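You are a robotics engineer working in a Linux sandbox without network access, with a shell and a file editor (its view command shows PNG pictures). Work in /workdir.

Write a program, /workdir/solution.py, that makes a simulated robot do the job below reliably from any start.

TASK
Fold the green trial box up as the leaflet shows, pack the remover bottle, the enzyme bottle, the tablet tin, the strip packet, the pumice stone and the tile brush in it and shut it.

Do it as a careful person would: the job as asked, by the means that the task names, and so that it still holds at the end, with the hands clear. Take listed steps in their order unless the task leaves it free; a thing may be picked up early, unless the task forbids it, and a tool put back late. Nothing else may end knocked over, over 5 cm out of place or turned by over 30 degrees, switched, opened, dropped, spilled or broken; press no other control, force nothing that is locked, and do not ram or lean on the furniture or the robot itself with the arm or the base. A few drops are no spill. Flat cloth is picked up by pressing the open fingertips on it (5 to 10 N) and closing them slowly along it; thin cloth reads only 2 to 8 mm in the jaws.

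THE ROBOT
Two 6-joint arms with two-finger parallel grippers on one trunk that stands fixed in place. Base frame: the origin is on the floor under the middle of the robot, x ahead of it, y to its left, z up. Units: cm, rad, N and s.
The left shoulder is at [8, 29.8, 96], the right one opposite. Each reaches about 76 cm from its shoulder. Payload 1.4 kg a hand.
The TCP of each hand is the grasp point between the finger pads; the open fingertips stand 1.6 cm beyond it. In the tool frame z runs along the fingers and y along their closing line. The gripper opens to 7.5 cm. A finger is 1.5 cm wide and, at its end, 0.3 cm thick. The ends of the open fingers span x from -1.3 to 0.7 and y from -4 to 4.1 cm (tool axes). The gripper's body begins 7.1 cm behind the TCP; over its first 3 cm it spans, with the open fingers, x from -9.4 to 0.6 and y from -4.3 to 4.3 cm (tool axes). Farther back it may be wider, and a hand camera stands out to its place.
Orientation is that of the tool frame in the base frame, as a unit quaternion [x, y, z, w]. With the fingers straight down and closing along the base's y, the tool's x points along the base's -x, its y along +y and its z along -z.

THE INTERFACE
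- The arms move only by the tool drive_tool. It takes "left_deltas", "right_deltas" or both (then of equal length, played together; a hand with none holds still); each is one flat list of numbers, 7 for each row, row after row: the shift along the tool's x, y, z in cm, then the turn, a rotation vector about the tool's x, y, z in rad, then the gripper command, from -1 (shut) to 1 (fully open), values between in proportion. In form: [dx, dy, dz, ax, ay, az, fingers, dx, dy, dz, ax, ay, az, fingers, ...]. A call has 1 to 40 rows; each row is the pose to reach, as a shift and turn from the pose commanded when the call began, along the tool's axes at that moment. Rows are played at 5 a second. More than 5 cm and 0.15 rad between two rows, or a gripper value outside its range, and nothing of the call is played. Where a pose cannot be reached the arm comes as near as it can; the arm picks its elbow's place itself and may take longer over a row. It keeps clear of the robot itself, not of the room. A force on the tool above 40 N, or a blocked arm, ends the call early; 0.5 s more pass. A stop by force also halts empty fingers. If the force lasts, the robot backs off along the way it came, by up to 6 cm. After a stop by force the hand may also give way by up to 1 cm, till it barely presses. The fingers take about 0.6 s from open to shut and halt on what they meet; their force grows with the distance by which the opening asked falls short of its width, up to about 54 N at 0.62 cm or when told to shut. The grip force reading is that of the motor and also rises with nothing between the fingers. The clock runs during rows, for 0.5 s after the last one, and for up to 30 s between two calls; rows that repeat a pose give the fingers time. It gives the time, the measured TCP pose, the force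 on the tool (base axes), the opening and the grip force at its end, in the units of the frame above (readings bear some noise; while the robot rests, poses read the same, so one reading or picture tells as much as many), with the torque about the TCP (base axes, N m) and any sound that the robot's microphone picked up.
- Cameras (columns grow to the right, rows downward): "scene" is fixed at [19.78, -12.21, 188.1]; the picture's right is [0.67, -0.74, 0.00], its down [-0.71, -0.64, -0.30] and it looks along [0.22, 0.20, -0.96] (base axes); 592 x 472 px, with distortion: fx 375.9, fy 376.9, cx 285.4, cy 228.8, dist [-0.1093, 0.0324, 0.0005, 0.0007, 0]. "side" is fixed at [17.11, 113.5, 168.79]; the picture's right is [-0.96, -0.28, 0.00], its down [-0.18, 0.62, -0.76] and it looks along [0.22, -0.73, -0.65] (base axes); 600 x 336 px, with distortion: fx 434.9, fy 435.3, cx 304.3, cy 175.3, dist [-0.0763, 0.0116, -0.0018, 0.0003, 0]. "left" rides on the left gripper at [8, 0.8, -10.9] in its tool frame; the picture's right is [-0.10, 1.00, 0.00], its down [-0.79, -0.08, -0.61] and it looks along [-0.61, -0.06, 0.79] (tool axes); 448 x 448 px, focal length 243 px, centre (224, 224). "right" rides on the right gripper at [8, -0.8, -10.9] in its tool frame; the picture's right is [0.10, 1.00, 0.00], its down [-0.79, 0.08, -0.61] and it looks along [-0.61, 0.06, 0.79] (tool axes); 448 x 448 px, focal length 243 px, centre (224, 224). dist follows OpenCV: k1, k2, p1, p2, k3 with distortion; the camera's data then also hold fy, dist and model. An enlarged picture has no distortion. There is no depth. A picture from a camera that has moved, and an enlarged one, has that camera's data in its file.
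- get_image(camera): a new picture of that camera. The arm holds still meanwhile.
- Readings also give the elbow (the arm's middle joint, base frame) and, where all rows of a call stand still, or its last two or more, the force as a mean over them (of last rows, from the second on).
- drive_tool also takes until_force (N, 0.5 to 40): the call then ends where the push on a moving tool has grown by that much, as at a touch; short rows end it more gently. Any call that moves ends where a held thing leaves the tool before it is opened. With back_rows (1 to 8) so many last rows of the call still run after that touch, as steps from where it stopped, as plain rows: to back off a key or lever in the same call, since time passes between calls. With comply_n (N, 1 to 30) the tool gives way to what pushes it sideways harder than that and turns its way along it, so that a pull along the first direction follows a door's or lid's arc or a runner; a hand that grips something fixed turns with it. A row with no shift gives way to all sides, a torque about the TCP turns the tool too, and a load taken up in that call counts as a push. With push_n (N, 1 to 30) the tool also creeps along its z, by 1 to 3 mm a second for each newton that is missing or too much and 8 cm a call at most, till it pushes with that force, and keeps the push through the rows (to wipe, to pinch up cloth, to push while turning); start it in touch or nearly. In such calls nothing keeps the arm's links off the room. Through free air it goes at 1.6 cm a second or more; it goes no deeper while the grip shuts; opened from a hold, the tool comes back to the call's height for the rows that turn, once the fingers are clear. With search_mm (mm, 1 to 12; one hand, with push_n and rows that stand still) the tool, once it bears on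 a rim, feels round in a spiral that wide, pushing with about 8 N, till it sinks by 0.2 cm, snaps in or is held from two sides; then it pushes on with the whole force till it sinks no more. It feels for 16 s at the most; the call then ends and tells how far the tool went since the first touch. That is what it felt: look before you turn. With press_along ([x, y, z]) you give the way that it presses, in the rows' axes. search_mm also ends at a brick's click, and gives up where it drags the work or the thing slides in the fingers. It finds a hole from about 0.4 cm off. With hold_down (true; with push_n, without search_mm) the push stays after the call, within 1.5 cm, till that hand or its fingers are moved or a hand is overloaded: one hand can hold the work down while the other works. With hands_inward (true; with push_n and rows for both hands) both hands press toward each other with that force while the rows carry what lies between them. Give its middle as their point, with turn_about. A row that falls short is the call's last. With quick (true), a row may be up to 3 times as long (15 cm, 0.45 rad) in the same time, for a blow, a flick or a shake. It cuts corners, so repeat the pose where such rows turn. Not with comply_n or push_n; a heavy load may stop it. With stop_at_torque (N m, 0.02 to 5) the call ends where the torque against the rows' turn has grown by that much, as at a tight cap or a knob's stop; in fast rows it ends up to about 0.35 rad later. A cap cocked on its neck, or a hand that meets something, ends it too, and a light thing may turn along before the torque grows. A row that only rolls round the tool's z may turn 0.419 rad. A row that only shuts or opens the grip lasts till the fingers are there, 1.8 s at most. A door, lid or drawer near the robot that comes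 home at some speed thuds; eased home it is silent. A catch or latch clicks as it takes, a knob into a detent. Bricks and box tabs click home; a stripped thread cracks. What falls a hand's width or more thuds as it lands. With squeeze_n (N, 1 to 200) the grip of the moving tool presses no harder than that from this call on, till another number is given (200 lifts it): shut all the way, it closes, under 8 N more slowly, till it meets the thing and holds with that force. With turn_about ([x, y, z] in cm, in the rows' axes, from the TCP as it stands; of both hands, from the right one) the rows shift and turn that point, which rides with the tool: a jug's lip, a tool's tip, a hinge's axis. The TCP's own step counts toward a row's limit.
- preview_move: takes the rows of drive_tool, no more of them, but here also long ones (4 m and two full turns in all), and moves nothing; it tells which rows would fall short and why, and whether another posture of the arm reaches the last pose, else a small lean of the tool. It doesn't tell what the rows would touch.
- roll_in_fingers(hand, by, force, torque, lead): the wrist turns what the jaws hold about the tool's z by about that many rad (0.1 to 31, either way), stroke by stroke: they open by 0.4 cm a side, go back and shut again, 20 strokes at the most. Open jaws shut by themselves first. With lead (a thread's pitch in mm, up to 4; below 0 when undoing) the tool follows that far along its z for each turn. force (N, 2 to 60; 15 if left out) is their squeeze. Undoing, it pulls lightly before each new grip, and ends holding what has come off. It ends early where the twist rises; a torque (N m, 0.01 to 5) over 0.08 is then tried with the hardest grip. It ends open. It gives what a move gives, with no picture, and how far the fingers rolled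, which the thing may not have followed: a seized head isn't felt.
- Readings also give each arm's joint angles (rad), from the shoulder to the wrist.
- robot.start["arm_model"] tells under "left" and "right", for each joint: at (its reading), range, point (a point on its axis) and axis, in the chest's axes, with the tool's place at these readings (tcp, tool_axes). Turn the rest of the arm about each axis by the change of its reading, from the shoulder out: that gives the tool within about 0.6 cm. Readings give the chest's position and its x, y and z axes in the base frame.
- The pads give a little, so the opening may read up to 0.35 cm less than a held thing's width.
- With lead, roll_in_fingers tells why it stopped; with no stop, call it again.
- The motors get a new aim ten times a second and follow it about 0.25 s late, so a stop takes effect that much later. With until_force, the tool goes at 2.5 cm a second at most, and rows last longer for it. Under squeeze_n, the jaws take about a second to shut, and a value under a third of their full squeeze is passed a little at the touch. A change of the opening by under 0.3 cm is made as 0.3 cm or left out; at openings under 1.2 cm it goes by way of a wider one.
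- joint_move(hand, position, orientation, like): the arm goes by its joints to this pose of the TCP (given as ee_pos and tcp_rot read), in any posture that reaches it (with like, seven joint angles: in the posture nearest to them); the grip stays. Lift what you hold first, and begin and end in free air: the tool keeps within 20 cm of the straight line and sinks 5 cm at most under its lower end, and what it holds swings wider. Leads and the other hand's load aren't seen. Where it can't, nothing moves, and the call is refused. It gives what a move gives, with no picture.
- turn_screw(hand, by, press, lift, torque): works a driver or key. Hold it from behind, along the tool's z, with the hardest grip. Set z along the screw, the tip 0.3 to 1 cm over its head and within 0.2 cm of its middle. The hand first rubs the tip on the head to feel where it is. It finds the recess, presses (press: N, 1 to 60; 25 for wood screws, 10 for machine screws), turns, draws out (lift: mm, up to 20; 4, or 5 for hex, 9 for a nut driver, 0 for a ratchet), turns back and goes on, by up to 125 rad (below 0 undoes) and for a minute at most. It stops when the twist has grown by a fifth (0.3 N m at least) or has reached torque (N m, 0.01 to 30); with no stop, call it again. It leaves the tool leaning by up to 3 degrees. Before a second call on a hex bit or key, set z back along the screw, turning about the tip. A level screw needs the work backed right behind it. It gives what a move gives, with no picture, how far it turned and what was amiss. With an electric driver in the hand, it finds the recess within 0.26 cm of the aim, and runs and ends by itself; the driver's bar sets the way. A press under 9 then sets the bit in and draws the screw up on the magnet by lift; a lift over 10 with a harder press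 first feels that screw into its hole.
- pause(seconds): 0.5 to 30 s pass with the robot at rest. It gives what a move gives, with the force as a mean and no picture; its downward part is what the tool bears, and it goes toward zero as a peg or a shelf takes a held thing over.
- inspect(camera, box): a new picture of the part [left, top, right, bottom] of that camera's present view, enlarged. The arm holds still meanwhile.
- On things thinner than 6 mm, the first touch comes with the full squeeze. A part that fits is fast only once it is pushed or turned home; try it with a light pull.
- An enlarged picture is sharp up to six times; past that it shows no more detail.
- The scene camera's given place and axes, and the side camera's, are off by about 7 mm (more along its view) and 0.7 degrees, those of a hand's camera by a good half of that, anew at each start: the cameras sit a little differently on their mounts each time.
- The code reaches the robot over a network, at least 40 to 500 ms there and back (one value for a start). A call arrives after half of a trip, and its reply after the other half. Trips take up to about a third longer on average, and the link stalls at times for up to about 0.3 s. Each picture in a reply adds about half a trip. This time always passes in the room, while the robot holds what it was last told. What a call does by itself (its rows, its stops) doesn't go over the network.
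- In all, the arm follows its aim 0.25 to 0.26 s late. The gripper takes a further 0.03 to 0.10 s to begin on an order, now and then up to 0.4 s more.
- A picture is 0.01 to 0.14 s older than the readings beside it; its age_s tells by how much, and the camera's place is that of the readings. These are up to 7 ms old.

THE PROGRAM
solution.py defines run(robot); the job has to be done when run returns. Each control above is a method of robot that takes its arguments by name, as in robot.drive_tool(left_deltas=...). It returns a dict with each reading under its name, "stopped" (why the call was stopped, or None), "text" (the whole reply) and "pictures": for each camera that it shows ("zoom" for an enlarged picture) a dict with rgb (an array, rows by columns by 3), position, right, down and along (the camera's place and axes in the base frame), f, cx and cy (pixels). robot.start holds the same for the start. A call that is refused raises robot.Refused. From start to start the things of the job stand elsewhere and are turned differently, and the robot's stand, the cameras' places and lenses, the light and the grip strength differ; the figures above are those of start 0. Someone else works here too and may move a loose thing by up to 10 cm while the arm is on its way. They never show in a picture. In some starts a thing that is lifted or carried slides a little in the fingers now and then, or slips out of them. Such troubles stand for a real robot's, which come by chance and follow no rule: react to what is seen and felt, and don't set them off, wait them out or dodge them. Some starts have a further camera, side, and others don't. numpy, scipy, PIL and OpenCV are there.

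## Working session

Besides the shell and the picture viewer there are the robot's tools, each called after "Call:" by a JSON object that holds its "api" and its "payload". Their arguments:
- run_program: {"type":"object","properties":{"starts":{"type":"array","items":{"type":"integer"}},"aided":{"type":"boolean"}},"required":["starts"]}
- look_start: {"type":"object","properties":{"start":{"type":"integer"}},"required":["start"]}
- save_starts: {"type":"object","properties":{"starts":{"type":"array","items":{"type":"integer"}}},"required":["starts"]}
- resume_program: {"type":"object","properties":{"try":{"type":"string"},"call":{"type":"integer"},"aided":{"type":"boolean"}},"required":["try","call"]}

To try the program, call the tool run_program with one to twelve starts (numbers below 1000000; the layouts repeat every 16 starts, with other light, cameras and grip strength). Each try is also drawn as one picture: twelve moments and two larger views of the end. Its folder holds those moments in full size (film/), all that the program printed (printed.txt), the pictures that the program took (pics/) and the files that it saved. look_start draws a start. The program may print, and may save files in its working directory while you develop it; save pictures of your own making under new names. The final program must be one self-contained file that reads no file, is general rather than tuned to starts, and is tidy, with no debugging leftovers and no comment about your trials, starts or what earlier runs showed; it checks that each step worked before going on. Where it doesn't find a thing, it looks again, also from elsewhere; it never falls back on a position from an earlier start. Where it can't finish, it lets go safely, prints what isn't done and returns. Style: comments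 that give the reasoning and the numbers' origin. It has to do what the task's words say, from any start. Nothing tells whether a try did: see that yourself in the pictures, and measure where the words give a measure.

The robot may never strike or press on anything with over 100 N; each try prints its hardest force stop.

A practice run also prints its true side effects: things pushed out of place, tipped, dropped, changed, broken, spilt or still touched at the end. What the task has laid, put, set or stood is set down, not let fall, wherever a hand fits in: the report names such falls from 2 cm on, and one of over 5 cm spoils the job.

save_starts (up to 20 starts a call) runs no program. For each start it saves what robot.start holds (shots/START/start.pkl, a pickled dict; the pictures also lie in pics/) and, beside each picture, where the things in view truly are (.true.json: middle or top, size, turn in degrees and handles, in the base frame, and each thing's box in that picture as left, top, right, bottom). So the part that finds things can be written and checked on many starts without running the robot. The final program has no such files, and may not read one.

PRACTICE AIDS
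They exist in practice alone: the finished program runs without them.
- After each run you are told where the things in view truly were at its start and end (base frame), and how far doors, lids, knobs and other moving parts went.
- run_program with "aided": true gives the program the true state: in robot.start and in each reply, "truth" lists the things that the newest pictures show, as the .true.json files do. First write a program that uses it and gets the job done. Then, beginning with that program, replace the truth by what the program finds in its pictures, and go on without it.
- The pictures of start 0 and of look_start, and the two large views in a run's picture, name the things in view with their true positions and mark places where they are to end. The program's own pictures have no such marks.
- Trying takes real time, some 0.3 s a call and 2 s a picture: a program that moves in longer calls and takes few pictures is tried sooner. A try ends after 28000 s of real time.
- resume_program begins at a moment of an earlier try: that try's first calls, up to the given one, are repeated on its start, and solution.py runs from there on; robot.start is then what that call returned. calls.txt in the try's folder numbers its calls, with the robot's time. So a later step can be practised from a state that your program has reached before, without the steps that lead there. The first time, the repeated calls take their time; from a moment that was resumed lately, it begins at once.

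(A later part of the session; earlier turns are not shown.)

```bash
cd /workdir && cat pack.py things.py
```

```text
from lid import *

GRIP_HEIGHT = 0.7


class Grasp:
    """A way to take a thing by its long sides and to set it down elsewhere. Taken with a lean, it rolls square to the pads."""

    def __init__(self, hand, kind, source, target, slant, flip, lean, offset):
        self.hand, self.width, self.lean = hand, kind.size[1], lean
        self.square, R = ramp(V, 0, slant, flip), ramp(V, lean, slant, flip)
        point = lowest(self.square, 0) * [1, 0, 1] if slant else (-0.1, 0, TIP)
        self.taker, self.putter = Finger(hand, source, R, 0.0, point), Finger(hand, target, self.square, 0.0, point)
        self.spot = np.array([offset, 0, self.height(0.6)])

    def height(self, play):
        return max(GRIP_HEIGHT, 0.35 + np.sin(rad(abs(self.lean))) * (self.width + play + 0.6) / 2)

    def take(self, above=0.0, play=None, rows=1):
        width = 0.0 if play is None else min(self.width + play, 7.5)
        return self.taker.to((self.spot[0], 0, self.height(play or 0.6) + above), rows=rows, width=width)

    def put(self, above=0.0, play=None, force=(0, 0, 0), rows=1):
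        return self.putter.to(self.spot + above * UP, force, rows, width=0.0 if play is None else self.width + play)


def turned(place, angle):
    other = copy(place)
    other.yaw, other.R = place.yaw + angle, place.R @ turn(UP, angle)
    return other


def in_box(rig, item):
    return np.abs(rig.box.local(item.p)[:2]).max() < 9.2


def others(rig, kind):
    return [cloud for name, cloud in rig.obstacles.items() if name != kind.name]


def plan_item(rig, kind, item, target):
    yaws, offsets = (np.radians(range(0, 180, 20)), [0]) if kind.solids is TIN else ([0], (0, 1.5, -1.5))
    slants, leans, play = (0, 15, -15, 30, 42), (0, 10, -10, 20, -20), 1.2 if in_box(rig, item) else 2.4

    def options():
        for hand, yaw, slant, flip, way, lean, offset in product(rig.hands.values(), yaws, slants, (1, -1), (0, np.pi), leans, offsets):
            g = Grasp(hand, kind, turned(item, yaw), turned(target, way), slant, flip, lean, offset)
            swing = abs(wrap(g.putter.frame.yaw - g.taker.frame.yaw))
            cost = abs(slant) / 30 + (lean / 12) ** 2 + abs(offset) / 2 + swing / 15
            yield cost, (g, play), [g.take(0, play), g.take(), g.take(6, play), g.put(0, 0.6), g.put(8, 0.6)]
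    return Site([cloud for cloud in others(rig, kind) if np.abs(rig.box.local(cloud.mean(0))[:2]).max() > 9.2], [raised(rig.box)]).choose(options())


def shove(rig, kind, target):
    """Slide a thing that can't be taken where it lies to a better place, with the shut fingertips."""
    item = rig.items[kind.name]
    around, points = others(rig, kind) + [rig.box.cloud()], block(kind.size) @ item.R.T
    free, ways = Cloud(*around), [(length, turn(UP, rad(a)) @ U) for length in (5, 9) for a in range(0, 360, 30)]
    for length, way in sorted(ways, key=lambda w: w[0] + abs(np.linalg.norm(item.p + w[0] * w[1] - [12, np.sign(item.p[1]) * 28, TABLE]) - 32)):
        there = Frame(*(item.p + length * way)[:2], item.yaw)
        room = min(free.gap(item.p + t * way + points, 0) for t in (length / 2, length))
        if there.p[0] < rig.edge + 4 or room < 1.5 or plan_item(rig, kind, there, target).margin < 0.8:
            continue
        ahead = np.abs(points @ cross(UP, way)) < 1.2
        start = item.p - TABLE * UP + ((points[ahead] @ way).min() - 1.2) * way + 0.8 * UP

        def options():
            for hand, azimuth, tilt, spin in product(rig.hands.values(), range(0, 360, 30), (10, 25, 37, 48), range(-180, 180, 30)):
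                finger = Finger(hand, Frame(), leaning(azimuth, tilt, spin))
                path = [finger.to(start + 5 * UP), finger.to(start), finger.to(start + (length + 1) * way), finger.to(start + length * way + 5 * UP)]
                yield tilt / 20, path, path
        choice = Site(around, [rig.obstacles[kind.name]]).choose(options())
        if choice.margin > -0.3:
            path = chosen(choice, f"slide the {kind.name}")
            rig.go(path[0])
            rig.move(*path[1:], speed=6)
            return note_item(rig, kind, there)


def look_at_item(rig, view, kind):
    """Find a thing again near where it was, in a hand's view from above; if it isn't there, its place is forgotten."""
    item, box = rig.items.pop(kind.name), rig.box
    del rig.obstacles[kind.name]
    for plate in box.plates():
        normal = cross(plate[1] - plate[0], plate[2] - plate[1])
        if (box.local(view.p) - plate[0]) @ normal * ((box.local(item.p + UP) - plate[0]) @ normal) < 0:
            view.hide([plate @ box.R.T + box.p])
    inside = item.p[2] > TABLE + 0.1 or in_box(rig, item)
    share = TUMBLED_SHARE if kind.name in rig.tumbled else 1
    for reach, most, least in ((2, 20, 0.35 if inside else 0.7), (12, 180, share * (0.55 if inside else 0.68))):
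        score, found = spot_item(view, any_way_up(rig, kind), item, reach, most, vacancy(rig) if reach > 2 else None, inside)
        log("  item", kind.name, round(score, 2), item.local(found.p)[:2], round(np.degrees(wrap(found.yaw - item.yaw))))
        peek("item", view, kind, found)
        if score > least:
            note_item(rig, kind, found)
            return True
    return False


def confirm(rig, view, kind):
    """See that a thing still lies where it was put; glare or a finger may hide it, so look from other sides too."""
    item = rig.items[kind.name]
    for way in (None, 0.4 * U - UP, -UP, -0.4 * V - UP):
        view = view if way is None else vantage(rig, free_hands(rig), item.p, rig.box.R @ way, 26)
        if view:
            note_item(rig, kind, item)
            if look_at_item(rig, view, kind):
                return


def pick_up(rig, kind, target):
    """Plan, go above the thing and look; plan anew if it lies elsewhere by then."""
    for _ in range(5):
        if kind.name not in rig.items:
            for hand in rig.hands.values():
                rig.park(hand)
            find_items(rig, [kind])
        item = rig.items[kind.name]
        choice = plan_item(rig, kind, item, target)
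        if choice.margin < -0.5 and not in_box(rig, item):
            shove(rig, kind, target)
            item = rig.items[kind.name]
            choice = plan_item(rig, kind, item, target)
        g, play = chosen(choice, f"take the {kind.name}")
        log("grasp", g.hand.name, g.taker.R[:, 2], g.spot)
        rig.park(g.hand.other)
        rig.go(g.take(7 if in_box(rig, item) else 5, play))
        if not look_at_item(rig, rig.look(g.hand.name), kind):
            continue
        found = rig.items[kind.name]
        if np.linalg.norm(found.p - item.p) > 2 or abs(wrap(found.yaw - item.yaw)) > 0.3:
            continue
        g.taker.frame = turned(found, g.taker.frame.yaw - item.yaw)
        rig.move(g.take(2.2, play))
        g.taker.trim = (g.spot - g.taker.where()) * (U + V)
        rig.move(g.take(0, play), g.take(0, 0.6, 3), g.take(rows=2), rest=5, squeeze_n=25)
        log("  took", g.hand.width, g.taker.where() - g.spot, g.taker.trim)
        for width in kind.size[1:3 if kind.name in rig.tumbled else 2]:
            if abs(g.hand.width - width) < 0.7:
                g.width = width
                return g
        rig.move(g.take(0, play, 3), g.take(7, play), squeeze_n=200)
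    raise Trouble(f"the {kind.name} can't be taken")


def set_down(rig, g):
    rig.move(g.put(3))
    g.putter.trim = (g.spot - g.putter.where()) * (U + V)
    rig.move(g.put(1.2), g.put(-0.2, None, -2 * UP, 4), rest=3)
    log("  set", g.hand.width, g.putter.where() - g.spot, g.putter.trim, g.hand.felt)
    g.hand.load = None
    rig.move(g.put(0, 0.6, rows=3), g.put(0, 0.6, rows=2), g.put(8, 0.6), squeeze_n=200)


def transfer(rig, kind, target):
    """Take a thing to the place that target() gives, and see where it has come to lie."""
    g = pick_up(rig, kind, target())
    hand, source, way = g.hand, rig.items[kind.name], g.putter.frame.yaw - target().yaw
    held = np.r_[g.taker.where()[0], g.spot[1:]]
    hand.load = (block(kind.size) - held) @ g.square + g.taker.point
    del rig.obstacles[kind.name]
    rig.laid.discard(kind.name)
    try:
        rig.move(g.take(7 if in_box(rig, source) else 5))
        g.spot = held
        rig.go(g.put(7 if in_box(rig, target()) else 5))
        if in_box(rig, target()):
            posture, shift = hand.goal, observe(rig)
            g.putter.frame = turned(target(), way)
            if shift > 1.5 or not np.array_equal(posture, hand.goal):
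                approach(rig, g.put(7))
                g.putter.frame = turned(target(), way)
        if abs(hand.width - g.width) > 0.8:
            raise Trouble(f"the {kind.name} has slipped")
        set_down(rig, g)
    except Trouble:
        p, R = hand.now()
        along = R @ g.square.T @ U
        note_item(rig, kind, Frame(*p[:2], np.arctan2(along[1], along[0])))
        if hand.load is not None and abs(hand.width - g.width) < 0.8 and "left the tool" not in str(rig.reply["stopped"]):
            del rig.obstacles[kind.name]
            g.putter.frame = g.taker.frame
            try:
                rig.go(g.put(7))
                set_down(rig, g)
            finally:
                note_item(rig, kind, source)
        else:
            rig.tumbled.add(kind.name)
        raise
    rig.laid.add(kind.name)
    note_item(rig, kind, g.putter.frame)
    confirm(rig, rig.look(hand.name), kind)


def packing_place(box, kind):
    place = Frame(*box.at(*kind.spot, 0)[:2], box.yaw + np.arctan2(-kind.across[0], kind.across[1]))
    place.p[2] += CARD
    return place


def packed(rig, kind, play):
    """Whether a thing lies within play (cm) of its place, and clear of where the wings and the flap come down."""
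    item = rig.items.get(kind.name)
    if item is None or kind.name not in rig.laid:
        return False
    u, v, _ = rig.box.local(np.vstack(kind.solids) @ item.R.T + item.p).T
    return np.linalg.norm(rig.box.local(item.p)[:2] - kind.spot) < play and np.abs(u).max() < 9.45 and v.min() > -7.85


def work_zone(box, stations):
    """Points that the blank passes over on its way to these stations, and that the hands need round it there."""
    flat = np.vstack(list(PANEL_CLOUDS.values()))[::2]
    room = np.vstack([block((42, 24, 0))[::2], block((14, 8, 0))[::2] - 23 * V])
    places = [Frame(*(box.p + t * (s.p - box.p))[:2], box.yaw + t * wrap(s.yaw - box.yaw)) for s in stations for t in np.linspace(0, 1, 7)]
    return np.vstack([flat @ place.R.T + place.p for place in places] + [room @ s.R.T + s.p for s in stations])


def put_aside(rig, kind, zone):
    """Take a thing to the nearest vacant place outside the zone from which it is easily taken again."""
    if kind.name not in rig.items:
        return find_items(rig, [kind])
    item, around = rig.items[kind.name], Cloud(*(cloud * [1, 1, 0] for cloud in others(rig, kind)))
    places = [Frame(x, y, item.yaw + yaw) for x in np.arange(max(min(item.p[0], rig.box.p[0] - 8), 26), 62, 3) for y in range(-57, 58, 3) for yaw in (0, np.pi / 2)]
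    for place in sorted(places, key=lambda place: np.linalg.norm(place.p - item.p) + abs(place.yaw - item.yaw)):
        points = block((*kind.size[:2], 0))[::2] @ place.R.T + place.p
        if zone.gap(points, 0) > 3.5 and around.gap(points * [1, 1, 0], 0) > 3.5 and plan_item(rig, kind, place, place).score > -0.3:
            log("aside", kind.name, item.p[:2], place.p[:2])
            return transfer(rig, kind, lambda: place)
    raise Trouble(f"there is no room to put the {kind.name} aside")
from calib import *

TINTS = dict(wood=(0, 0), shade=(-0.04, -0.22), cut=(-0.12, -0.45), card=CARD_TINT, pale=(0.09, 0.28), green=(0.85, 0.66),
             yellow=(-0.16, -1.2), orange=(-0.28, -0.8), red=(-0.85, -0.5), rust=(-0.27, -0.15), purple=(-0.42, 0.36),
             lilac=(-0.14, 0.27), blue=(0.75, 1.3))


def brick(u0, u1, width, z0, z1):
    return np.array(list(product((u0, u1), (-width / 2, width / 2), (z0, z1))))


def block(size):
    return np.stack(np.meshgrid(*(np.linspace(-a / 2, a / 2, int(a) + 2) for a in size)), -1).reshape(-1, 3) + size[2] / 2 * UP


BOTTLE = [brick(-4.4, 2.6, 4.0, 0.1, 2.2), brick(2.6, 4.4, 1.7, 0.4, 1.9)]
TIN = [np.array([(2.55 * np.cos(a), 2.55 * np.sin(a), z) for a in np.radians(range(0, 360, 20)) for z in (0, 2.3)])]
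Kind = namedtuple("Kind", "name size solids colours mark spot across")
KINDS = [Kind("remover bottle", (9.0, 4.2, 2.3), BOTTLE, "pale lilac green card yellow orange", ("yellow orange", 0.03), (-5.9, -2.3), U),
         Kind("enzyme bottle", (9.0, 4.2, 2.3), BOTTLE, "orange yellow red rust purple lilac pale cut", ("orange yellow cut", 0.15), (-0.45, -2.3), U),
         Kind("tablet tin", (5.2, 5.2, 2.3), TIN, "pale lilac green card", ("green card", 0.12), (5.5, -4.2), U),
         Kind("strip packet", (8.5, 3.4, 2.0), [brick(-4.2, 4.2, 3.3, 0, 2.0)], "purple lilac red rust orange yellow pale", ("purple lilac red rust", 0.2), (-4.3, 5.3), V),
         Kind("pumice stone", (6.5, 3.4, 2.2), [brick(-3.15, 3.15, 3.2, 0.1, 2.1)], "pale lilac", ("pale", 0.7), (5.6, 1.4), V),
         Kind("tile brush", (7.2, 2.8, 2.3), [brick(-3.5, 3.5, 2.7, 0.9, 2.3)], "blue green", ("blue", 0.5), (5.0, 5.7), V)]
TUMBLED_SHARE = 0.7


def colour_map(view, colours):
    """1 where the nearest of the known tints is one of these, else 0; nan where the view is hidden."""
    if view.nearest is None:
        view.nearest = np.argmin([np.square(view.tint - np.float32(tint)).sum(2) for tint in TINTS.values()], 0)
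    return np.isin(view.nearest, [list(TINTS).index(colour) for colour in colours]) + 0 * view.tint[..., 0]


def spot_item(view, kind, near, reach, most=180, allowed=None, on_card=False):
    """The best (score, frame) for this thing within reach (cm) and most (degrees) of a frame, which need not lie on the table."""
    own = colour_map(view, [colour for colour in kind.colours.split() if not (on_card and colour in ("card", "cut"))])
    mark, middle = colour_map(view, kind.mark[0].split()) / kind.mark[1], kind.size[2] / 2 * UP
    found, turns = copy(near), 0 if kind.solids is TIN else 1
    for reach, yaws, cell in ((reach, np.arange(-most, most + 1, 10), 0.5), (1.2, np.arange(-10, 11, 2.5), 0.2), (0.4, np.arange(-3, 4, 1.0), 0.1)):
        score, shift, yaw = search(view, own, mark, [points - middle for points in kind.solids], found.at(*middle), found.R, reach,
                                   np.unique(turns * np.radians(yaws)), cell, 0.6 if on_card else 1.0, allowed)
        found.p, found.R, found.yaw = found.at(*shift), found.R @ turn(UP, yaw), found.yaw + yaw
    return score, found


def any_way_up(rig, kind):
    """A thing that has fallen may lie on its side or back, and show little of its mark."""
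    return kind._replace(mark=(kind.mark[0], kind.mark[1] / 3)) if kind.name in rig.tumbled else kind


def box_surface(box, name):
    """A frame on the inner face of one of the box's panels."""
    turned, shift = panel_poses(box.angles)[name]
    surface = Frame(yaw=box.yaw)
    surface.p, surface.R = box.at(*(turned @ (PANEL_CLOUDS[name].mean(0) + CARD / 2 * UP) + shift)), box.R @ turned
    return surface


def look_round(rig):
    """Views with where to search in them (frame, reach, on the card?): the table's halves, the box, then the table from the hands."""
    box = rig.box

    def bare(view):
        view.hide([rig.obstacles["leaflet"], *(plate @ box.R.T + box.p for plate in box.plates())])
        return view
    for camera, side in product(rig.fixed, (1, -1)):
        yield bare(rig.zoom(camera, np.array(list(product((14, 80), (-5 * side, 65 * side), [TABLE]))), 0)), Frame(47, 30 * side), 35, False
    for surface in (box_surface(box, "base"), box_surface(box, "lid")):
        for view in filter(None, [vantage(rig, free_hands(rig), surface.p, -surface.R[:, 2], 28)]):
            yield view, surface, 9, True
    for x, y in product((30, 58), (45, 20, -20, -45)):
        for view in filter(None, [vantage(rig, free_hands(rig), np.array([x, y, TABLE]), -UP, 36)]):
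            yield bare(view), Frame(x, y), 18, False


def vacancy(rig):
    """A test for places that no known thing takes up."""
    taken = Cloud(*(cloud * [1, 1, 0] for cloud in rig.obstacles.values()))
    return lambda points: (points[..., 0] > 13) & (taken.tree.query(points * [1, 1, 0], distance_upper_bound=2)[0] > 1)


def find_items(rig, kinds):
    """Find these things anywhere on the table or the box."""
    missing, likeliest = list(kinds), {kind.name: (0, None) for kind in kinds}
    for kind in kinds:
        rig.items.pop(kind.name, None)
        rig.obstacles.pop(kind.name, None)
    for view, near, reach, on_card in look_round(rig):
        for kind in missing[:]:
            score, item = spot_item(view, any_way_up(rig, kind), near, reach, allowed=vacancy(rig), on_card=on_card)
            log("  seen", view.camera, kind.name, round(score, 2), item.p[:2], round(np.degrees(item.yaw)))
            score /= 0.5 if on_card else 0.66
            likeliest[kind.name] = max(likeliest[kind.name], (score, item), key=lambda found: found[0])
            if score > 1:
                note_item(rig, kind, item)
                missing.remove(kind)
        if not missing:
            return
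    for kind in missing:
        score, item = likeliest[kind.name]
        if score < TUMBLED_SHARE:
            raise Trouble(f"the {kind.name} isn't to be found")
        note_item(rig, kind, item)


def note_item(rig, kind, item):
    rig.items[kind.name], rig.obstacles[kind.name] = item, block(kind.size) @ item.R.T + item.p
```

```bash
cd /workdir && cat lid.py job.py
```

```text
from fold import *

WALL_GRIP = np.array([0, -8.8, 2.2])


def front_grips(hand, box):
    """Ways to take the box by its double front wall: (cost, finger, place)."""
    for u, slant, flip in product((0, -4, 4), (0, 15, 30, -15), (1, -1)):
        finger = Finger(hand, box, ramp(-V, 0, slant, flip), 0.0, (0, 0, TIP))
        finger.spot = WALL_GRIP + u * U
        yield abs(u) / 8 + abs(slant) / 40, finger, finger.spot


def moved(finger, box, force=(0, 0, 0), rows=1):
    """The waypoint that puts the box there, for a finger that grips its front wall."""
    turned, shift = panel_poses(box.angles)["base"]
    return Finger(finger.hand, box, turned @ finger.R, 0.0, finger.point).to(turned @ finger.spot + shift - CARD / 2 * UP, force, rows)


def take_wall(rig, finger, place):
    rig.park(finger.hand.other)
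    approach(rig, finger.to(place + 7 * UP, width=4.5))
    rig.move(finger.to(place, width=4.5), finger.to(place, rows=5), rest=4, squeeze_n=35)
    log("  wall", finger.hand.name, finger.where() - place, finger.hand.width)
    rig.holder, finger.spot = finger, place
    if not 0.6 < finger.hand.width < 1.3:
        raise Trouble("the fingers missed the front wall")
    follow_grip(rig)


def follow_grip(rig):
    """The box goes where the hand that grips its wall goes."""
    finger = rig.holder
    p, R = finger.hand.now()
    along, (turned, shift) = R @ finger.R.T @ U, panel_poses(rig.box.angles)["base"]
    yaw = np.arctan2(along[1], along[0])
    rig.box.place(*(p + R @ finger.point - turn(UP, yaw) @ (turned @ finger.spot + shift))[:2], yaw)


def leave_wall(rig):
    finger, rig.holder = rig.holder, None
    rig.move(finger.to(finger.spot, rows=3), finger.to(finger.spot, width=3.5, rows=3), finger.to(finger.spot + 7 * UP, width=3.5), squeeze_n=200)


def shift_box(rig, target, later=()):
    """The right hand puts the box there by its front wall and keeps it so; its grip is to serve for the later places too."""
    def options():
        for cost, finger, place in front_grips(rig.right, rig.box):
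            yield cost, (finger, place), [finger.to(place + 7 * UP), *(moved(finger, b, -10 * UP) for b in (rig.box, target, *later))]
    if not rig.holder:
        take_wall(rig, *chosen(Site(rig.obstacles.values()).choose(options()), "take the front wall"))
    if apart(rig.box, target) > 2 or rig.box.angles.get("base", 0) != target.angles.get("base", 0):
        rig.park(rig.left)
        rig.move(moved(rig.holder, rig.box, UP, 3), moved(rig.holder, target, UP), moved(rig.holder, target, -10 * UP, 4), speed=6)
        rig.box.angles["base"] = target.angles.get("base", 0)
        follow_grip(rig)


def tip_tray(rig):
    """Tip the tray up about the back crease while the lid stays on the table."""
    box = rig.box

    def tipped(finger, place, angle):
        hinge = np.array([place[0], 9.15, 0.1])
        return finger.to(hinge, -min(angle, 60) / 10 * UP, 1, turn(U, -rad(angle)) @ finger.R, point=finger.point + finger.R.T @ (hinge - place))

    def options():
        for hand, top in product(rig.hands.values(), (85, 78, 70, 60)):
            for cost, finger, place in front_grips(hand, box):
                yield cost + (85 - top) / 6, (finger, place, top), [finger.to(place + 7 * UP), *(tipped(finger, place, a) for a in (0, top / 2, top))]
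    let_go(rig)
    finger, place, top = chosen(Site(rig.obstacles.values()).choose(options()), "tip the tray")
    log("tip", finger.hand.name, place, top)
    take_wall(rig, finger, place)
    rig.move(*(tipped(finger, place, a) for a in np.linspace(0, top, 26)), rest=15)
    peek("tipped", "back")
    rig.move(*(tipped(finger, place, a) for a in np.linspace(top, 0, 20)), finger.to(place))
    follow_grip(rig)
    box.angles["back"] = 0.33 * top
    leave_wall(rig)


def pinching(hand, box, name, point, R, angles, width, rows):
    """The waypoint of a fingertip at a point of the flat blank, once it is folded to these angles."""
    turned, shift = panel_poses(angles)[name]
    return Finger(hand, box, turned @ R, width, (0, 0, TIP)).to(turned @ point + shift, rows=rows)


def pinch(rig, hand, open_, shut):
    rig.move(open_, shut, rest=3)
    log("  pinched", hand.width, hand.felt)
    if hand.width < 0.08:
        raise Trouble("the fingers missed the card")


def fold_wing(rig, s):
    box, hand, name = rig.box, rig.left, SIDES[s] + " wing"

    def options():
        for splay, lift in product((0, 15), (0, 15)):
            along = -V * np.cos(rad(splay)) - s * U * np.sin(rad(splay))

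            def to(wing, width=0.0, draw=0.0, rows=1, R=frame(along, np.cross(along, -s * U)), lift=lift):
                angles = {**box.angles, name: wing, "back": box.angles["back"] + lift * np.clip((wing - 85) / 60, 0, 1)}
                return pinching(hand, box, name, [13.0 * s, 27.9, 0] - draw * R[:, 2], R, angles, width, rows)
            yield splay / 30 + lift / 40, to, [to(start, 4.5, 5), to(start), to(75), to(top), to(85, 2, 5)]
    observe(rig, "back")
    start, top = box.angles.get(name, 0), 154
    to = chosen(Site(rig.obstacles.values(), other=rig.right.body_now()).choose(options()), f"fold the {name}")
    rig.go(to(start, 4.5, 5))
    pinch(rig, hand, to(start, 4.5), to(start, rows=4))
    rig.move(*(to(a) for a in np.linspace(start, top, 16)), rest=5)
    rig.pause(8)
    peek("held", name)
    rig.move(*(to(a) for a in np.linspace(top - 8, 92, 7)), to(92, 2.6, rows=3), to(92, 2.6, 6))
    box.angles[name] = 89


def fold_flap(rig):
    box, hand = rig.box, rig.left

    def options():
        for u, slant, flip, low in product((0, -4, 4), (0, 20, 40), (1, -1), (45, 32)):
            def to(flap, back, width=0.0, draw=0.0, rows=1, u=u, R=frame(-V * np.cos(rad(slant)) + U * np.sin(rad(slant)), UP * flip)):
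                return pinching(hand, box, "flap", [u, 33.6, 0] - draw * R[:, 2], R, {**box.angles, "flap": flap, "back": back}, width, rows)
            path = [to(start, rest, 4.5, 6), to(start, rest), to(60, (rest + low) / 2), to(125, low), to(72, rest, 3, 6)]
            yield slant / 80 + (50 - low) / 30 + abs(u) / 10, (to, low), path
    observe(rig, "back")
    start, rest = box.angles.get("flap", 0), box.angles["back"]
    to, low = chosen(Site(rig.obstacles.values(), other=rig.right.body_now()).choose(options()), "fold the flap")
    rig.go(to(start, rest, 4.5, 6))
    pinch(rig, hand, to(start, rest, 4.5), to(start, rest, rows=4))
    rig.move(*(to(*angles) for angles in np.linspace((start, rest), (125, low), 20)), rest=15)
    peek("held", "flap")
    rig.move(*(to(*angles) for angles in np.linspace((118, low), (72, rest), 7)), to(72, rest, 3, rows=3), to(72, rest, 3, 6))
    box.angles["flap"] = 69


def outside(name, v, off=0.0, **angles):
    """A point on the outer face of the back wall, lid or flap."""
    turned, shift = panel_poses({"back": 90, **angles})[name]
    return turned @ [0, v, -CARD / 2 - off] + shift


def miss(waypoint, box):
    p, R = waypoint.hand.now()
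    return box.R.T @ (p + R @ waypoint.point - waypoint.place)


def shut_lid(rig):
    box, left, right = rig.box, rig.left, rig.right
    now = box.angles["back"], box.angles.get("lid", 0)
    course = [(45, 5, 29, 0.5), (60, 15, 28, 1), (72, 28, 26, 1.5), (81, 42, 24, 2), (87, 52, 23, 2.5), (90, 58, 22.5, 3)]
    course = [c for c in course[:-1] if c[0] + c[1] > sum(now) + 8] + course[-1:]
    course.insert(0, (*now, course[0][2] + 0.5, 0))
    stop, rest = np.array([0, 9.6, 4.3]), np.array([0, -8.0, 6.1])

    def pushers():
        for lean, slant, flip in product((60, 50), (0, 15, 30), (1, -1)):
            finger = Finger(left, box, ramp(V, lean, slant, flip), 0.0, (-0.1, 0, TIP))

            def to(back, lid, v, force, off=0.0, draw=0.0, finger=finger):
                normal = panel_poses({"back": back, "lid": lid})["lid"][0] @ UP
                return finger.to(outside("lid", v + draw, 0.3 + off, back=back, lid=lid), force * normal, 4)
            yield slant / 30 + (60 - lean) / 20, (finger, to), [to(*course[0], 2.5, 6), to(*course[0], 2.5), *(to(*c) for c in course), finger.to(stop, -6 * V)]

    def jaws():
        for slant, flip in product((0, 15, 30), (1, -1)):
            def to(lid, flap, force=(0, 0, 0), shift=(0, 0, 0), lean=None, width=None, depth=2.8, rows=3, slant=slant, flip=flip):
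                upper, lower = outside("lid", 31.74 - 2.7, lid=lid), outside("flap", 31.74 + depth, lid=lid, flap=flap)
                _, dv, dz = upper - lower
                width = width or np.hypot(dv, dz)
                R = ramp(-V, np.degrees(np.arctan2(dz, dv)) if lean is None else lean, slant, flip)
                return Finger(right, box, R, width, (-0.1, pad_side(R, V) * width / 2, TIP)).to(upper + shift, force, rows)
            yield slant / 30, to, [to(50, 70, lean=20, width=7.5), to(64, 70), to(66, 112, 5 * V), to(80, 110, 5 * V), to(90, 90, -8 * UP, lean=-6, width=7.5)]
    site = Site(rig.obstacles.values())
    (back, push), vee = chosen(site.choose(pushers()), "lift the lid"), chosen(site.choose(jaws()), "tuck the flap in")
    front = Finger(right, box, frame((0, np.sin(rad(48)), -np.cos(rad(48))), U), 6.0, (-0.1, 0, TIP))
    rig.park(left)
    approach(rig, front.to(rest + 4 * UP))
    rig.move(front.to(rest + 0.5 * UP), front.to(rest, -10 * UP, 5))
    rig.holder, front.spot = front, rest
    rig.go(push(*course[0], 2.5, 6))
    rig.move(push(*course[0], 2.5), *(push(*c) for c in course))
    log("  down", left.felt, back.where() - outside("lid", 22.5, 0.3, lid=58))
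    if miss(push(*course[-1]), box)[2] > 0.9:
        raise Trouble("the wings have caught on the sides")
    rig.move(front.to(rest, rows=3), front.to(rest - 6 * V + 1.5 * UP))
    box.angles.update(back=90, lid=58)
    rig.holder, back.spot = back, back.where()
    peek("shut", "back", "lid", "flap")
    rig.go(vee(46, 70, lean=20, width=7.5))
    rig.move(vee(63, 70, -1.5 * UP, lean=20, width=7.5, rows=8))
    rig.move(back.to(back.where() + (0, 2, 1)), back.to((0, 11.5, 8)), back.to(stop + 1.5 * V), back.to(stop, -2 * V, 4))
    log("  backed", back.where() - stop, miss(vee(63, 70, lean=20, width=7.5), box))
    peek("shut", "back", "lid", "flap")
    rig.move(vee(64, 60, -1.5 * UP), *(vee(64, f, (f - 60) / 52 * 3 * V - 1.5 * UP) for f in (80, 96, 112)), back.to(stop, -2 * V, 3), back.to(stop, -4 * V, 9))
    trim = np.zeros(3)
    for _ in range(3):
        error = miss(vee(64, 112, shift=(back.where() - stop) * V), box) * (V + UP)
        log("  folded", error, back.where() - stop, right.felt, left.felt)
        peek("shut", "back", "lid", "flap")
        if np.abs(error).max() < 0.35:
            break
        trim -= error
        rig.move(vee(64, 112, 3 * V - 1.5 * UP, trim))
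    rig.move(vee(79, 112, 3 * V - 2.5 * UP, trim, rows=8))
    log("  entered", miss(vee(79, 112), box), right.felt)
    peek("shut", "back", "lid", "flap")
    if miss(vee(79, 112), box)[2] > 0.8:
        raise Trouble("the flap has caught on the front wall")
    rig.move(vee(79, 95, V - 3 * UP, trim, depth=2), vee(79, 70, -3 * UP, trim, depth=1.2), vee(80, 90, -3 * UP, lean=-6, width=7.5, rows=8), back.to(stop, -2 * V, 5))
    log("  free", miss(vee(80, 90, lean=-6, width=7.5), box), right.felt)
    rig.move(vee(90, 90, -5 * UP, lean=-6, width=7.5, rows=10), rest=10)
    log("  pressed", miss(vee(90, 90, lean=-6, width=7.5), box), right.felt)
    peek("shut", "back", "lid", "flap")
    rig.holder = None
    rig.move(vee(90, 90, lean=-6, width=7.5), vee(90, 90, shift=6 * UP, lean=-6, width=7.5, rows=8), back.to(stop, rows=2), back.to(stop + 3 * V + 2 * UP))
    box.angles.update(back=90, lid=92, flap=88)
    rig.park(left)
    rig.park(right)


def press_lid(rig):
    """Press home a lid whose flap is in."""
    spot = np.array([0, -5.4, 5.0])

    def options():
        for hand, azimuth, tilt, spin in product(rig.hands.values(), range(0, 360, 45), (0, 15), (-90, 0, 90)):
            finger = Finger(hand, rig.box, leaning(azimuth, tilt, spin))
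            yield tilt / 30, finger, [finger.to(spot + 7 * UP), finger.to(spot, -7 * UP)]
    finger = chosen(Site(rig.obstacles.values()).choose(options()), "press the lid")
    approach(rig, finger.to(spot + 7 * UP))
    rig.move(finger.to(spot + 3 * UP), finger.to(spot, -7 * UP, 10), rest=10)
    log("  pressed", finger.where() - spot, finger.hand.felt)
    rig.move(finger.to(spot, rows=3), finger.to(spot + 7 * UP))
    rig.box.angles.update(back=90, lid=92, flap=88)
    rig.park(finger.hand)
from pack import *

WORK_PLACE, WING_PLACE = (39.3, 0, 3), (39.1, -4.4, 30, {"base": 20})
FLAP_PLACE, PACKING_PLACE = (39.1, 1.6, 5), (40.1, -1.4, 10)


def attempt(rig, what, act, *folds, way=None):
    """Do a step, back off if it goes wrong, and look at what has come of it."""
    log("STEP", what)
    try:
        act()
        observe(rig, *folds, way=way)
    except Trouble as trouble:
        print(f"Trouble while trying to {what}: {trouble}")
        log("TROUBLE", trouble)
        rig.back_off()
        rig.box.angles["base"] = 0
        observe(rig, *folds, way=way)


def persist(rig, what, act, done, *folds, way=None, tries=4):
    for _ in range(tries):
        if done():
            return
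        attempt(rig, what, act, *folds, way=way)
    if not done():
        raise Trouble(f"couldn't {what}")


def crease(rig, name, least, act, *folds, way=None):
    persist(rig, f"fold the {name}", act, lambda: rig.box.angles.get(name, 0) > least, name, *folds, way=way)


def bring_to(rig, place):
    persist(rig, "move the blank", lambda: carry_box(rig, place), lambda: apart(rig.box, place) < 2.2)


def prepare(rig):
    get_bearings(rig)
    for hand in rig.hands.values():
        survey(rig, hand)
    find_items(rig, KINDS)


def plan_sides(rig, work, tried):
    """Which side to raise next, and the places that the blank is to pass: each side can be reached only in some places, and only a raised side serves as a handle."""
    box, cleared = rig.box, copy(rig)
    cleared.obstacles = {"leaflet": rig.obstacles["leaflet"]}
    leaflet = Cloud(rig.obstacles["leaflet"])

    def ease(s, place):
        return plan_side(cleared, place, s).score - 4 * sum(side == s and apart(place, other) < 2 for side, other in tried)

    def elsewhere(s):
        handle = Box(*box.p[:2], box.yaw, {**box.angles, SIDES[-s]: 90, ear_name(-s, 1): -35, ear_name(-s, -1): -35})
        for dx, dy, yaw in product((0, 1, 2.5, 5), (0, -6, -12), (0, 9, 18)):
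            place = Box(work.p[0] - s * dx, work.p[1] + dy, work.yaw + rad(yaw), handle.angles)
            if leaflet.gap(place.cloud(), 0) > 0.6 and (carrying := plan_carry(cleared, handle, place)).result:
                yield carrying.score + ease(s, place) - apart(place, work) / 5, place

    flat, options = [s for s in SIDES if box.angles.get(SIDES[s], 0) < 80], []
    for s in flat:
        if len(flat) == 1:
            options += [(ease(s, box) + 1, s, copy(box))] + [(score, s, place) for score, place in elsewhere(s)]
        elif (here := ease(s, box)) > NO_CHOICE.score:
            options += [(here + score, s, copy(box), place) for score, place in elsewhere(-s)]
    if not options:
        raise Trouble("the sides can't be reached")
    return max(options, key=lambda option: option[0])[1:]


def clear_way(rig, places):
    zone = Cloud(work_zone(rig.box, places))
    for kind in KINDS:
        persist(rig, f"put the {kind.name} aside", lambda: put_aside(rig, kind, zone), lambda: kind.name in rig.items and zone.gap(rig.obstacles[kind.name], 0) > 1.5)


def fold_sides(rig):
    box, work, tried = rig.box, rig.station(*WORK_PLACE), []
    while min(box.angles.get(name, 0) for name in SIDES.values()) < 80:
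        if len(tried) == 8:
            raise Trouble("the sides don't stay up")
        s, *places = plan_sides(rig, work, tried)
        log("plan", s, [(place.p[:2], round(np.degrees(place.yaw))) for place in (*places, work)])
        tried.append((s, places[0]))
        clear_way(rig, [*places, work])
        if box.angles.get(SIDES[-s], 0) >= 80:
            bring_to(rig, places[0])
        attempt(rig, f"fold the {SIDES[s]} side", lambda: fold_side(rig, s), SIDES[s], ear_name(s, 1), ear_name(s, -1))
    bring_to(rig, work)


def fold_ears(rig):
    for e, s in product((1, -1), SIDES):
        crease(rig, ear_name(s, e), 70, lambda: fold_ear(rig, s, e), SIDES[s], way=rig.box.R @ [8 * s, -13 * e, -23])


def fold_front(rig):
    for s, name in SIDES.items():
        rig.box.angles[name] = min(rig.box.angles[name], 85)
        persist(rig, f"right the {name} side", lambda: nudge_side(rig, s), lambda: rig.box.angles[name] > 85)
    crease(rig, "front", 38, lambda: raise_front(rig))


def latch_front(rig):
    rig.clicks = 0
    persist(rig, "roll the inner wall over", lambda: roll_over(rig), lambda: rig.clicks > 0 and rig.box.angles["front"] > 80, "front")
    rig.box.angles.update({name: 90 for name in ("front", *SIDES.values())})


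def fold_back(rig):
    crease(rig, "back", 17, lambda: tip_tray(rig))


def fold_lid_edges(rig):
    wings, flap, packing = (rig.station(*place) for place in (WING_PLACE, FLAP_PLACE, PACKING_PLACE))
    for s in SIDES:
        crease(rig, SIDES[s] + " wing", 70, lambda: (shift_box(rig, wings, [flap, packing]), fold_wing(rig, s)))
    crease(rig, "flap", 55, lambda: (shift_box(rig, flap, [packing]), fold_flap(rig)))
    persist(rig, "move the box", lambda: (shift_box(rig, packing), leave_wall(rig)), lambda: not rig.holder and apart(rig.box, packing) < 3, "back")


def pack(rig):
    for _ in range(3):
        for kind in KINDS:
            persist(rig, f"pack the {kind.name}", lambda: transfer(rig, kind, lambda: packing_place(rig.box, kind)), lambda: packed(rig, kind, 1.5))
        view = vantage(rig, free_hands(rig), rig.box.p, -UP, 35)
        for kind in KINDS:
            confirm(rig, view, kind)
        if all(packed(rig, kind, 1.5) for kind in KINDS):
            return
    raise Trouble("the things don't stay in their places")


def shut(rig):
    def closure():
        return rig.box.angles["back"] + rig.box.angles.get("lid", 0)
    persist(rig, "shut the lid", lambda: press_lid(rig) if closure() > 166 else shut_lid(rig), lambda: closure() > 176, "lid", "back", way=rig.box.R @ (U - 0.8 * UP))
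    for hand in rig.hands.values():
        rig.park(hand)


STAGES = [("find the blank and the things", prepare), ("fold the sides up", fold_sides), ("fold the ears in", fold_ears), ("fold the front up", fold_front),
          ("roll the inner wall over", latch_front), ("fold the back up", fold_back), ("fold the wings and the flap in", fold_lid_edges),
          ("pack the things", pack), ("shut the lid", shut)]


def carry_out(rig, stage):
    """Each stage first looks at what is done already, so after a setback it can simply be begun again."""
    try:
        stage(rig)
    except Trouble as trouble:
        print(f"Beginning the stage again: {trouble}")
        log("TROUBLE again", trouble)
        rig.back_off()
        stage(rig)


def run(robot):
    rig = Rig(robot)
    for number, (_, stage) in enumerate(STAGES):
        try:
            carry_out(rig, stage)
        except Exception as trouble:
            print(f"Stopped: {trouble}. Not done: " + ", ".join(name for name, _ in STAGES[number:]) + ".")
            rig.back_off()
            return
    print("The box is folded, packed and shut.")
```

```bash
cd /workdir && cat lg.sh devh.py; W=200 ./lg.sh 069_112 "== stage 7" | head -120
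```

```text
#!/bin/bash
# lg.sh RUN_START [from-pattern] [to-pattern] : compact log
sed -n "/${2:-== stage 1}/,/${3:-^took}/p" /workdir/runs/${1%_*}_start${1#*_}/log.txt | grep -v "^order\|^Trouble while" | sed 's/np.float64//g; s/np.float32//g; s/array//g; s/  */ /g; s/\[ /[/g; s/(the readings are from after the stop)//; s/; the commanded pose is now the measured one//' | cut -c1-${W:-170}
"""development harness: logging, truth, checkpoints"""
import numpy as np, pickle, sys, cv2, time, traceback, os
import core
np.set_printoptions(precision=2,suppress=True,linewidth=260)
FILE=open('log.txt','w')
def say(*a): print(*a,file=FILE,flush=True)
core.LOG[0]=say
import job
from job import *
SH={'left side':'near','right side':'far','left back ear':'near back ear','right back ear':'far back ear','left front ear':'near front ear','right front ear':'far front ear',
    'front wall':'front','wall top':'top','inner wall':'inner','back wall':'back','lid':'lid','lid flap':'flap','left lid wing':'near wing','right lid wing':'far wing'}
def short(n): return n.replace('near ','n').replace('far ','f').replace('back ear','BE').replace('front ear','FE')
TIMES={}
class Proxy:
    def __init__(s,robot,n=0,truth=None):
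        s.r=robot; s.n=n; s.start=robot.start; s.Refused=robot.Refused; s.truth=truth or {}; s.moved=n; s.t=0; s.note(robot.start)
    def note(s,r):
        for t in r.get('truth',[]) or []:
            n=t['name'].replace('green trial box ',''); s.truth[SH.get(n,n)]=dict(t,seen=s.n)
    def __getattr__(s,name):
        def f(**k):
            s.n+=1; t=time.time(); r=getattr(s.r,name)(**k); s.last=r
            if name in('get_image','inspect'): s.note(r)
            else: s.moved=s.n
            c=TIMES.setdefault(name,[0,0,0]); c[0]+=1; c[1]+=time.time()-t; now=r.get('t',s.t); c[2]+=now-s.t; s.t=now
            x=[f'{a}:{b}' for a,b in r.items() if not any(w in a for w in('left_','right_','chest','joints allow','pictures','text','truth','taken','times','stop','out of reach')) and a!='t' and b is not None]
            if x: say('   #',s.n,x)
            return r
        return f
    def fresh(s): return {n:t for n,t in s.truth.items() if t['seen']>s.moved}
look0=Rig.look
def look(rig,camera,box=None):
    v=look0(rig,camera,box)
    if isinstance(rig.robot,Proxy):
        p=dict(next(iter(rig.robot.last['pictures'].values()))); p['rgb']=cv2.imencode('.png',p['rgb'])[1]
        v.meta=dict(pic=p,camera=camera,p=v.p,R=v.R,wood=rig.wood.get(camera,WOOD),solids=[np.array(list(product(*zip(*PLATE))))]+[s for h in rig.hands.values() for s in h.solids(h.name!=camera)])
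    return v
Rig.look=look
def unpack(m):
    v=View(dict(m['pic'],rgb=cv2.imdecode(m['pic']['rgb'],1)),m['wood']); v.p,v.R,v.camera=m['p'],m['R'],m['camera']; v.hide(m['solids']); return v
def mine(rig,t):
    """a true place in the program's frame"""
    a,b=rig.first; return Frame(*a.at(*b.local(np.array(t['centre'])))[:2],rad(t['yaw'])+a.yaw-b.yaw)
def angles(T): return ' '.join(f"{short(k)}={t['now']:.0f}" for k,t in sorted(T.items()) if 'now' in t and (abs(t['now'])>1.5 or k in('far','near','front')))
def hooks(rig,assist=False,pics=('shut',)):
    P=rig.robot; os.makedirs('obs',exist_ok=True)
    def peek(tag,*a):
        T=P.fresh()
        if tag=='observed':
            views,free,place,before=a; b=rig.box; t=T.get('green trial box')
            if not hasattr(rig,'first') and P.truth: t0=P.truth['green trial box']; rig.first=Frame(*b.p[:2],b.yaw),Frame(*t0['centre'][:2],rad(t0['yaw']))
            true=t and mine(rig,t)
            pickle.dump(dict(views=[v.meta for v in views],free=free,before=(place,before),box=(*b.p[:2],b.yaw),angles=b.angles,truth=T,true=true and (*true.p[:2],true.yaw)),open(f'obs/{P.n:03d}.pkl','wb'))
            err=true and np.r_[true.local(b.p)[:2],np.degrees(wrap(b.yaw-true.yaw))]
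            bad=[n for n in free if n in T and abs(T[n]['now']-b.angles[n])>8]+(['pose'] if t and not b.angles.get('base') and apart(true,b)>0.8 else [])
            say(f'  [{P.n} t{P.t:.0f}]','VISBAD '+str(bad) if bad else 'est',b.p[:2],round(np.degrees(b.yaw),1),{short(n):round(b.angles[n]) for n in free},'err',err,'TRUE',angles(T))
            if assist:
                for n in bad:
                    if n=='pose': b.place(*true.p[:2],true.yaw)
                    else: b.angles[n]=T[n]['now']
        elif tag=='item':
            view,kind,found=a; t=T.get(kind.name); true=t and mine(rig,t)
            pickle.dump(dict(views=[view.meta],kind=kind.name,found=(found.p,found.R),truth=T),open(f'obs/{P.n:03d}_item.pkl','wb'))
            if t: say(f'  [{P.n}] item err',true.local(found.p)[:2],round((np.degrees(found.yaw-true.yaw)+90)%180-90),'z',t['centre'][2],'tilt',t['tilt'],'in box',rig.box.local(true.p)[:2])
        elif P.truth:
            cam=rig.holder.hand.other.name if rig.holder else 'scene'; v=rig.look(cam)
            if tag in pics: keep(v,f'{tag}{P.n}_{cam}')
            say(f'  [{P.n}] {tag}:',angles(P.fresh()))
    core.LOG[1]=peek
def keep(view,name,box=None):
    im=view.rgb[:,:,::-1]; im=np.clip(im*(110/np.median(im)),0,255).astype(np.uint8)
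    if box is not None:
        im[np.isnan(view.card)]//=2
        for x in rim(view,*box.seen_from(view),panel_poses(box.angles)).px: cv2.circle(im,tuple(np.round(x).astype(int)),1,(0,0,255),-1)
    if name: cv2.imwrite(name+'.png',im)
    return im
def save(rig):
    P=rig.robot; rig.robot=None; reply,rig.reply=getattr(rig,'reply',None),None; fixed=rig.fixed; rig.fixed={c:copy(v) for c,v in fixed.items()}
    for v in rig.fixed.values(): v.rgb=v.tint=v.card=None
    pickle.dump((rig,P.n,P.truth),open(f'obs/st_{P.n}.pkl','wb')); rig.robot,rig.reply,rig.fixed=P,reply,fixed
def load(robot,run,n):
    rig,n,truth=pickle.load(open(f'/workdir/runs/{run}/obs/st_{n}.pkl','rb')); rig.robot=robot and Proxy(robot,n,truth); rig.__dict__.setdefault('laid',set()); rig.__dict__.setdefault('tumbled',set()); return rig
def play(rig,first=0,last=8,**k):
    """the job's stages with a checkpoint before each step"""
    hooks(rig,**k)
    def logger(*a):
        if a[0]=='STEP': save(rig); a=(*a,f'@{rig.robot.n}',f't{rig.robot.t:.0f}',time.strftime('%H:%M'))
        if not a[0].startswith('   travel') or a[-1]>0: say(*a)
    core.LOG[0]=logger
    for number in range(first,last+1):
        logger('STEP',f'== stage {number}')
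        try: carry_out(rig,STAGES[number][1])
        except (Trouble,rig.robot.Refused) as e:
            say('FAILED',number,e,[f"{f.name}:{f.lineno}" for f in traceback.extract_tb(sys.exc_info()[2])][1:]); rig.back_off(); return
    logger('STEP','== end'); say('DONE')
def guard(f):
    def run(robot):
        t=time.time(); say('began',time.strftime('%H:%M:%S'))
        try: f(robot)
        except Exception: say("EXC",[f"{f.name}:{f.lineno}" for f in traceback.extract_tb(sys.exc_info()[2])][1:],repr(sys.exc_info()[1]))
        say('took %.0f s, cpu %.0f'%(time.time()-t,time.process_time()),'calls,real,robot:',{k:np.round(v).tolist() for k,v in TIMES.items()})
    return run
job.print=say
def explain(rig,ways,walls=(),others=()):
    for w in ways:
        q=w.joints()
        if q is None: print('  no ik'); continue
        H=w.hand; c,a,r,sl=b=H.body(q,w.width,w.force)
        print('  q',q,'plate %.1f %.1f'%(plate_gap(c,r),plate_gap(a,r)),'slack %.1f'%sl,'table %.1f'%((c[8:,2]-r[8:]).min()-TABLE),
          ' '.join('%s %.1f'%(k[:4],Cloud(o).gap(c,r)) for k,o in rig.obstacles.items() if Cloud(o).gap(c,r)<3),'walls %.1f'%Cloud(*walls).gap(c[8:],r[8:]),'other %.1f'%min([mutual_gap(b,o) for o in others]+[99]))
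STEP == stage 7 @462 t1261 19:25
STEP pack the remover bottle @462 t1261 19:25
PLAN take the remover bottle -2.7 0.2
grasp right [0. 0. -1.] [0. 0. 0.7]
 item remover bottle 0.93 [0.2 0.3] 1
 took 4.16 [-0.03 -0.06 -0.12] [0.22 0.07 -0. ]
 travel right [0.78 0.59 1.64 0.91 1.51 -0.94] vias 1 short 0.3
 observe 0 ['scene', 'right'] 195 [0.95 0.89] [0.13 0.07] inf [-0.04 -0.11] -0.3
 [470 t1285] est [39.43 -1.52] 10.0 {} err None TRUE 
 set 4.16 [-0.13 0.05 0.05] [-0.05 -0.33 -0. ] [-1.03 0.49 5.95]
 item remover bottle 0.71 [-0. -0.4] 0
 observe 0 ['scene', 'right'] 171 [0.95 0.93] [0.12 0.06] inf [0.08 0.14] 0.3
 [476 t1293] est [39.51 -1.38] 10.3 {} err None TRUE 
STEP pack the enzyme bottle @476 t1293 19:26
PLAN take the enzyme bottle -1.3 0.9
grasp right [0. 0. -1.] [0. 0. 0.7]
 item enzyme bottle 0.86 [0.6 0.3] 2
 took 4.16 [0.51 -0.16 -0.1 ] [0.51 -0.18 -0. ]
STOP stopped in row 6 (right hand): the held thing left the tool [] [('left', ([-0.49, -0.59, -0.42]), (59.5), (4.1)), ('right', ([-0.21, -0.04, -1.07]), (59.5), (10.4))]
TROUBLE stopped in row 6 (right hand): the held thing left the tool
realign [1. -14. 6. -5. -1. 2.]
 observe 0 ['scene'] 85 [0.96] [0.19 0.24] inf [-0.07 -0.26] -0.2
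 [485 t1315] est [39.44 -1.63] 10.1 {} err None TRUE 
STEP pack the enzyme bottle @485 t1315 19:27
PLAN take the enzyme bottle -1.2 0.9
grasp right [0. 0. -1.] [0. 0. 0.7]
 item enzyme bottle 0.87 [0.15 -0.2 ] -1
 took 4.16 [0.06 0.02 -0.23] [0.24 -0.23 -0. ]
 observe 0 ['scene', 'right'] 226 [0.97 0.96] [0.13 0.07] inf [0.11 0.13] 0.2
 [493 t1333] est [39.55 -1.51] 10.3 {} err None TRUE 
 set 4.16 [-0.17 0.22 -0.1 ] [-0.12 -0.31 -0. ] [-1.39 0.3 4.65]
 item enzyme bottle 0.75 [-0.38 -0.17] 0
 observe 0 ['scene', 'right'] 211 [0.94 0.94] [0.12 0.07] inf [0.02 0.14] 0.1
 [499 t1341] est [39.57 -1.36] 10.4 {} err None TRUE 
STEP pack the tablet tin @499 t1341 19:28
PLAN take the tablet tin -99 -99
TROUBLE the hands find no room to take the tablet tin
 observe 0 ['scene'] 89 [0.97] [0.17 0.24] inf [-0.11 -0.27] -0.3
 [502 t1366] est [39.46 -1.63] 10.1 {} err None TRUE 
STEP pack the tablet tin @502 t1366 19:30
PLAN take the tablet tin -99 -99
TROUBLE the hands find no room to take the tablet tin
 observe 0 ['scene'] 83 [0.95] [0.18 0.25] inf [-0.03 -0. ] -0.0
 [503 t1366] est [39.42 -1.63] 10.1 {} err None TRUE 
STEP pack the tablet tin @503 t1366 19:30
PLAN take the tablet tin -99 -99
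TROUBLE the hands find no room to take the tablet tin
 observe 0 ['scene'] 87 [0.94] [0.18 0.25] inf [0.01 0. ] 0.0
 [504 t1366] est [39.43 -1.63] 10.1 {} err None TRUE 
STEP pack the tablet tin @504 t1366 19:31
PLAN take the tablet tin -99 -99
TROUBLE the hands find no room to take the tablet tin
 observe 0 ['scene'] 85 [0.95] [0.18 0.25] inf [-0.01 0.01] -0.0
 [505 t1366] est [39.43 -1.62] 10.1 {} err None TRUE 
Beginning the stage again: couldn't pack the tablet tin
TROUBLE again couldn't pack the tablet tin
STEP pack the tablet tin @505 t1366 19:32
PLAN take the tablet tin -99 -99
TROUBLE the hands find no room to take the tablet tin
 observe 0 ['scene'] 83 [0.96] [0.19 0.26] inf [0. -0.] 0.0
 [506 t1366] est [39.43 -1.63] 10.1 {} err None TRUE 
STEP pack the tablet tin @506 t1366 19:33
PLAN take the tablet tin -99 -99
TROUBLE the hands find no room to take the tablet tin
 observe 0 ['scene'] 86 [0.97] [0.17 0.25] inf [-0. 0.] -0.0
 [507 t1366] est [39.43 -1.63] 10.1 {} err None TRUE 
STEP pack the tablet tin @507 t1366 19:34
PLAN take the tablet tin -99 -99
TROUBLE the hands find no room to take the tablet tin
 observe 0 ['scene'] 85 [0.95] [0.18 0.25] inf [-0. -0.01] -0.0
 [508 t1366] est [39.43 -1.64] 10.1 {} err None TRUE 
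STEP pack the tablet tin @508 t1366 19:34
PLAN take the tablet tin -99 -99
TROUBLE the hands find no room to take the tablet tin
 observe 0 ['scene'] 85 [0.94] [0.18 0.25] inf [0. 0.02] -0.0
 [509 t1366] est [39.43 -1.62] 10.1 {} err None TRUE 
FAILED 7 couldn't pack the tablet tin ['carry_out:156', 'pack:126', 'persist:27']
took 4504 s, cpu 593 calls,real,robot: {'drive_tool': [293.0, 3056.0, 1319.0], 'get_image': [128.0, 217.0, 0.0], 'inspect': [75.0, 385.0, 0.0], 'joint_move': [9.0, 17.0, 8.0], 'pause': [4.0, 115.0, 39
```

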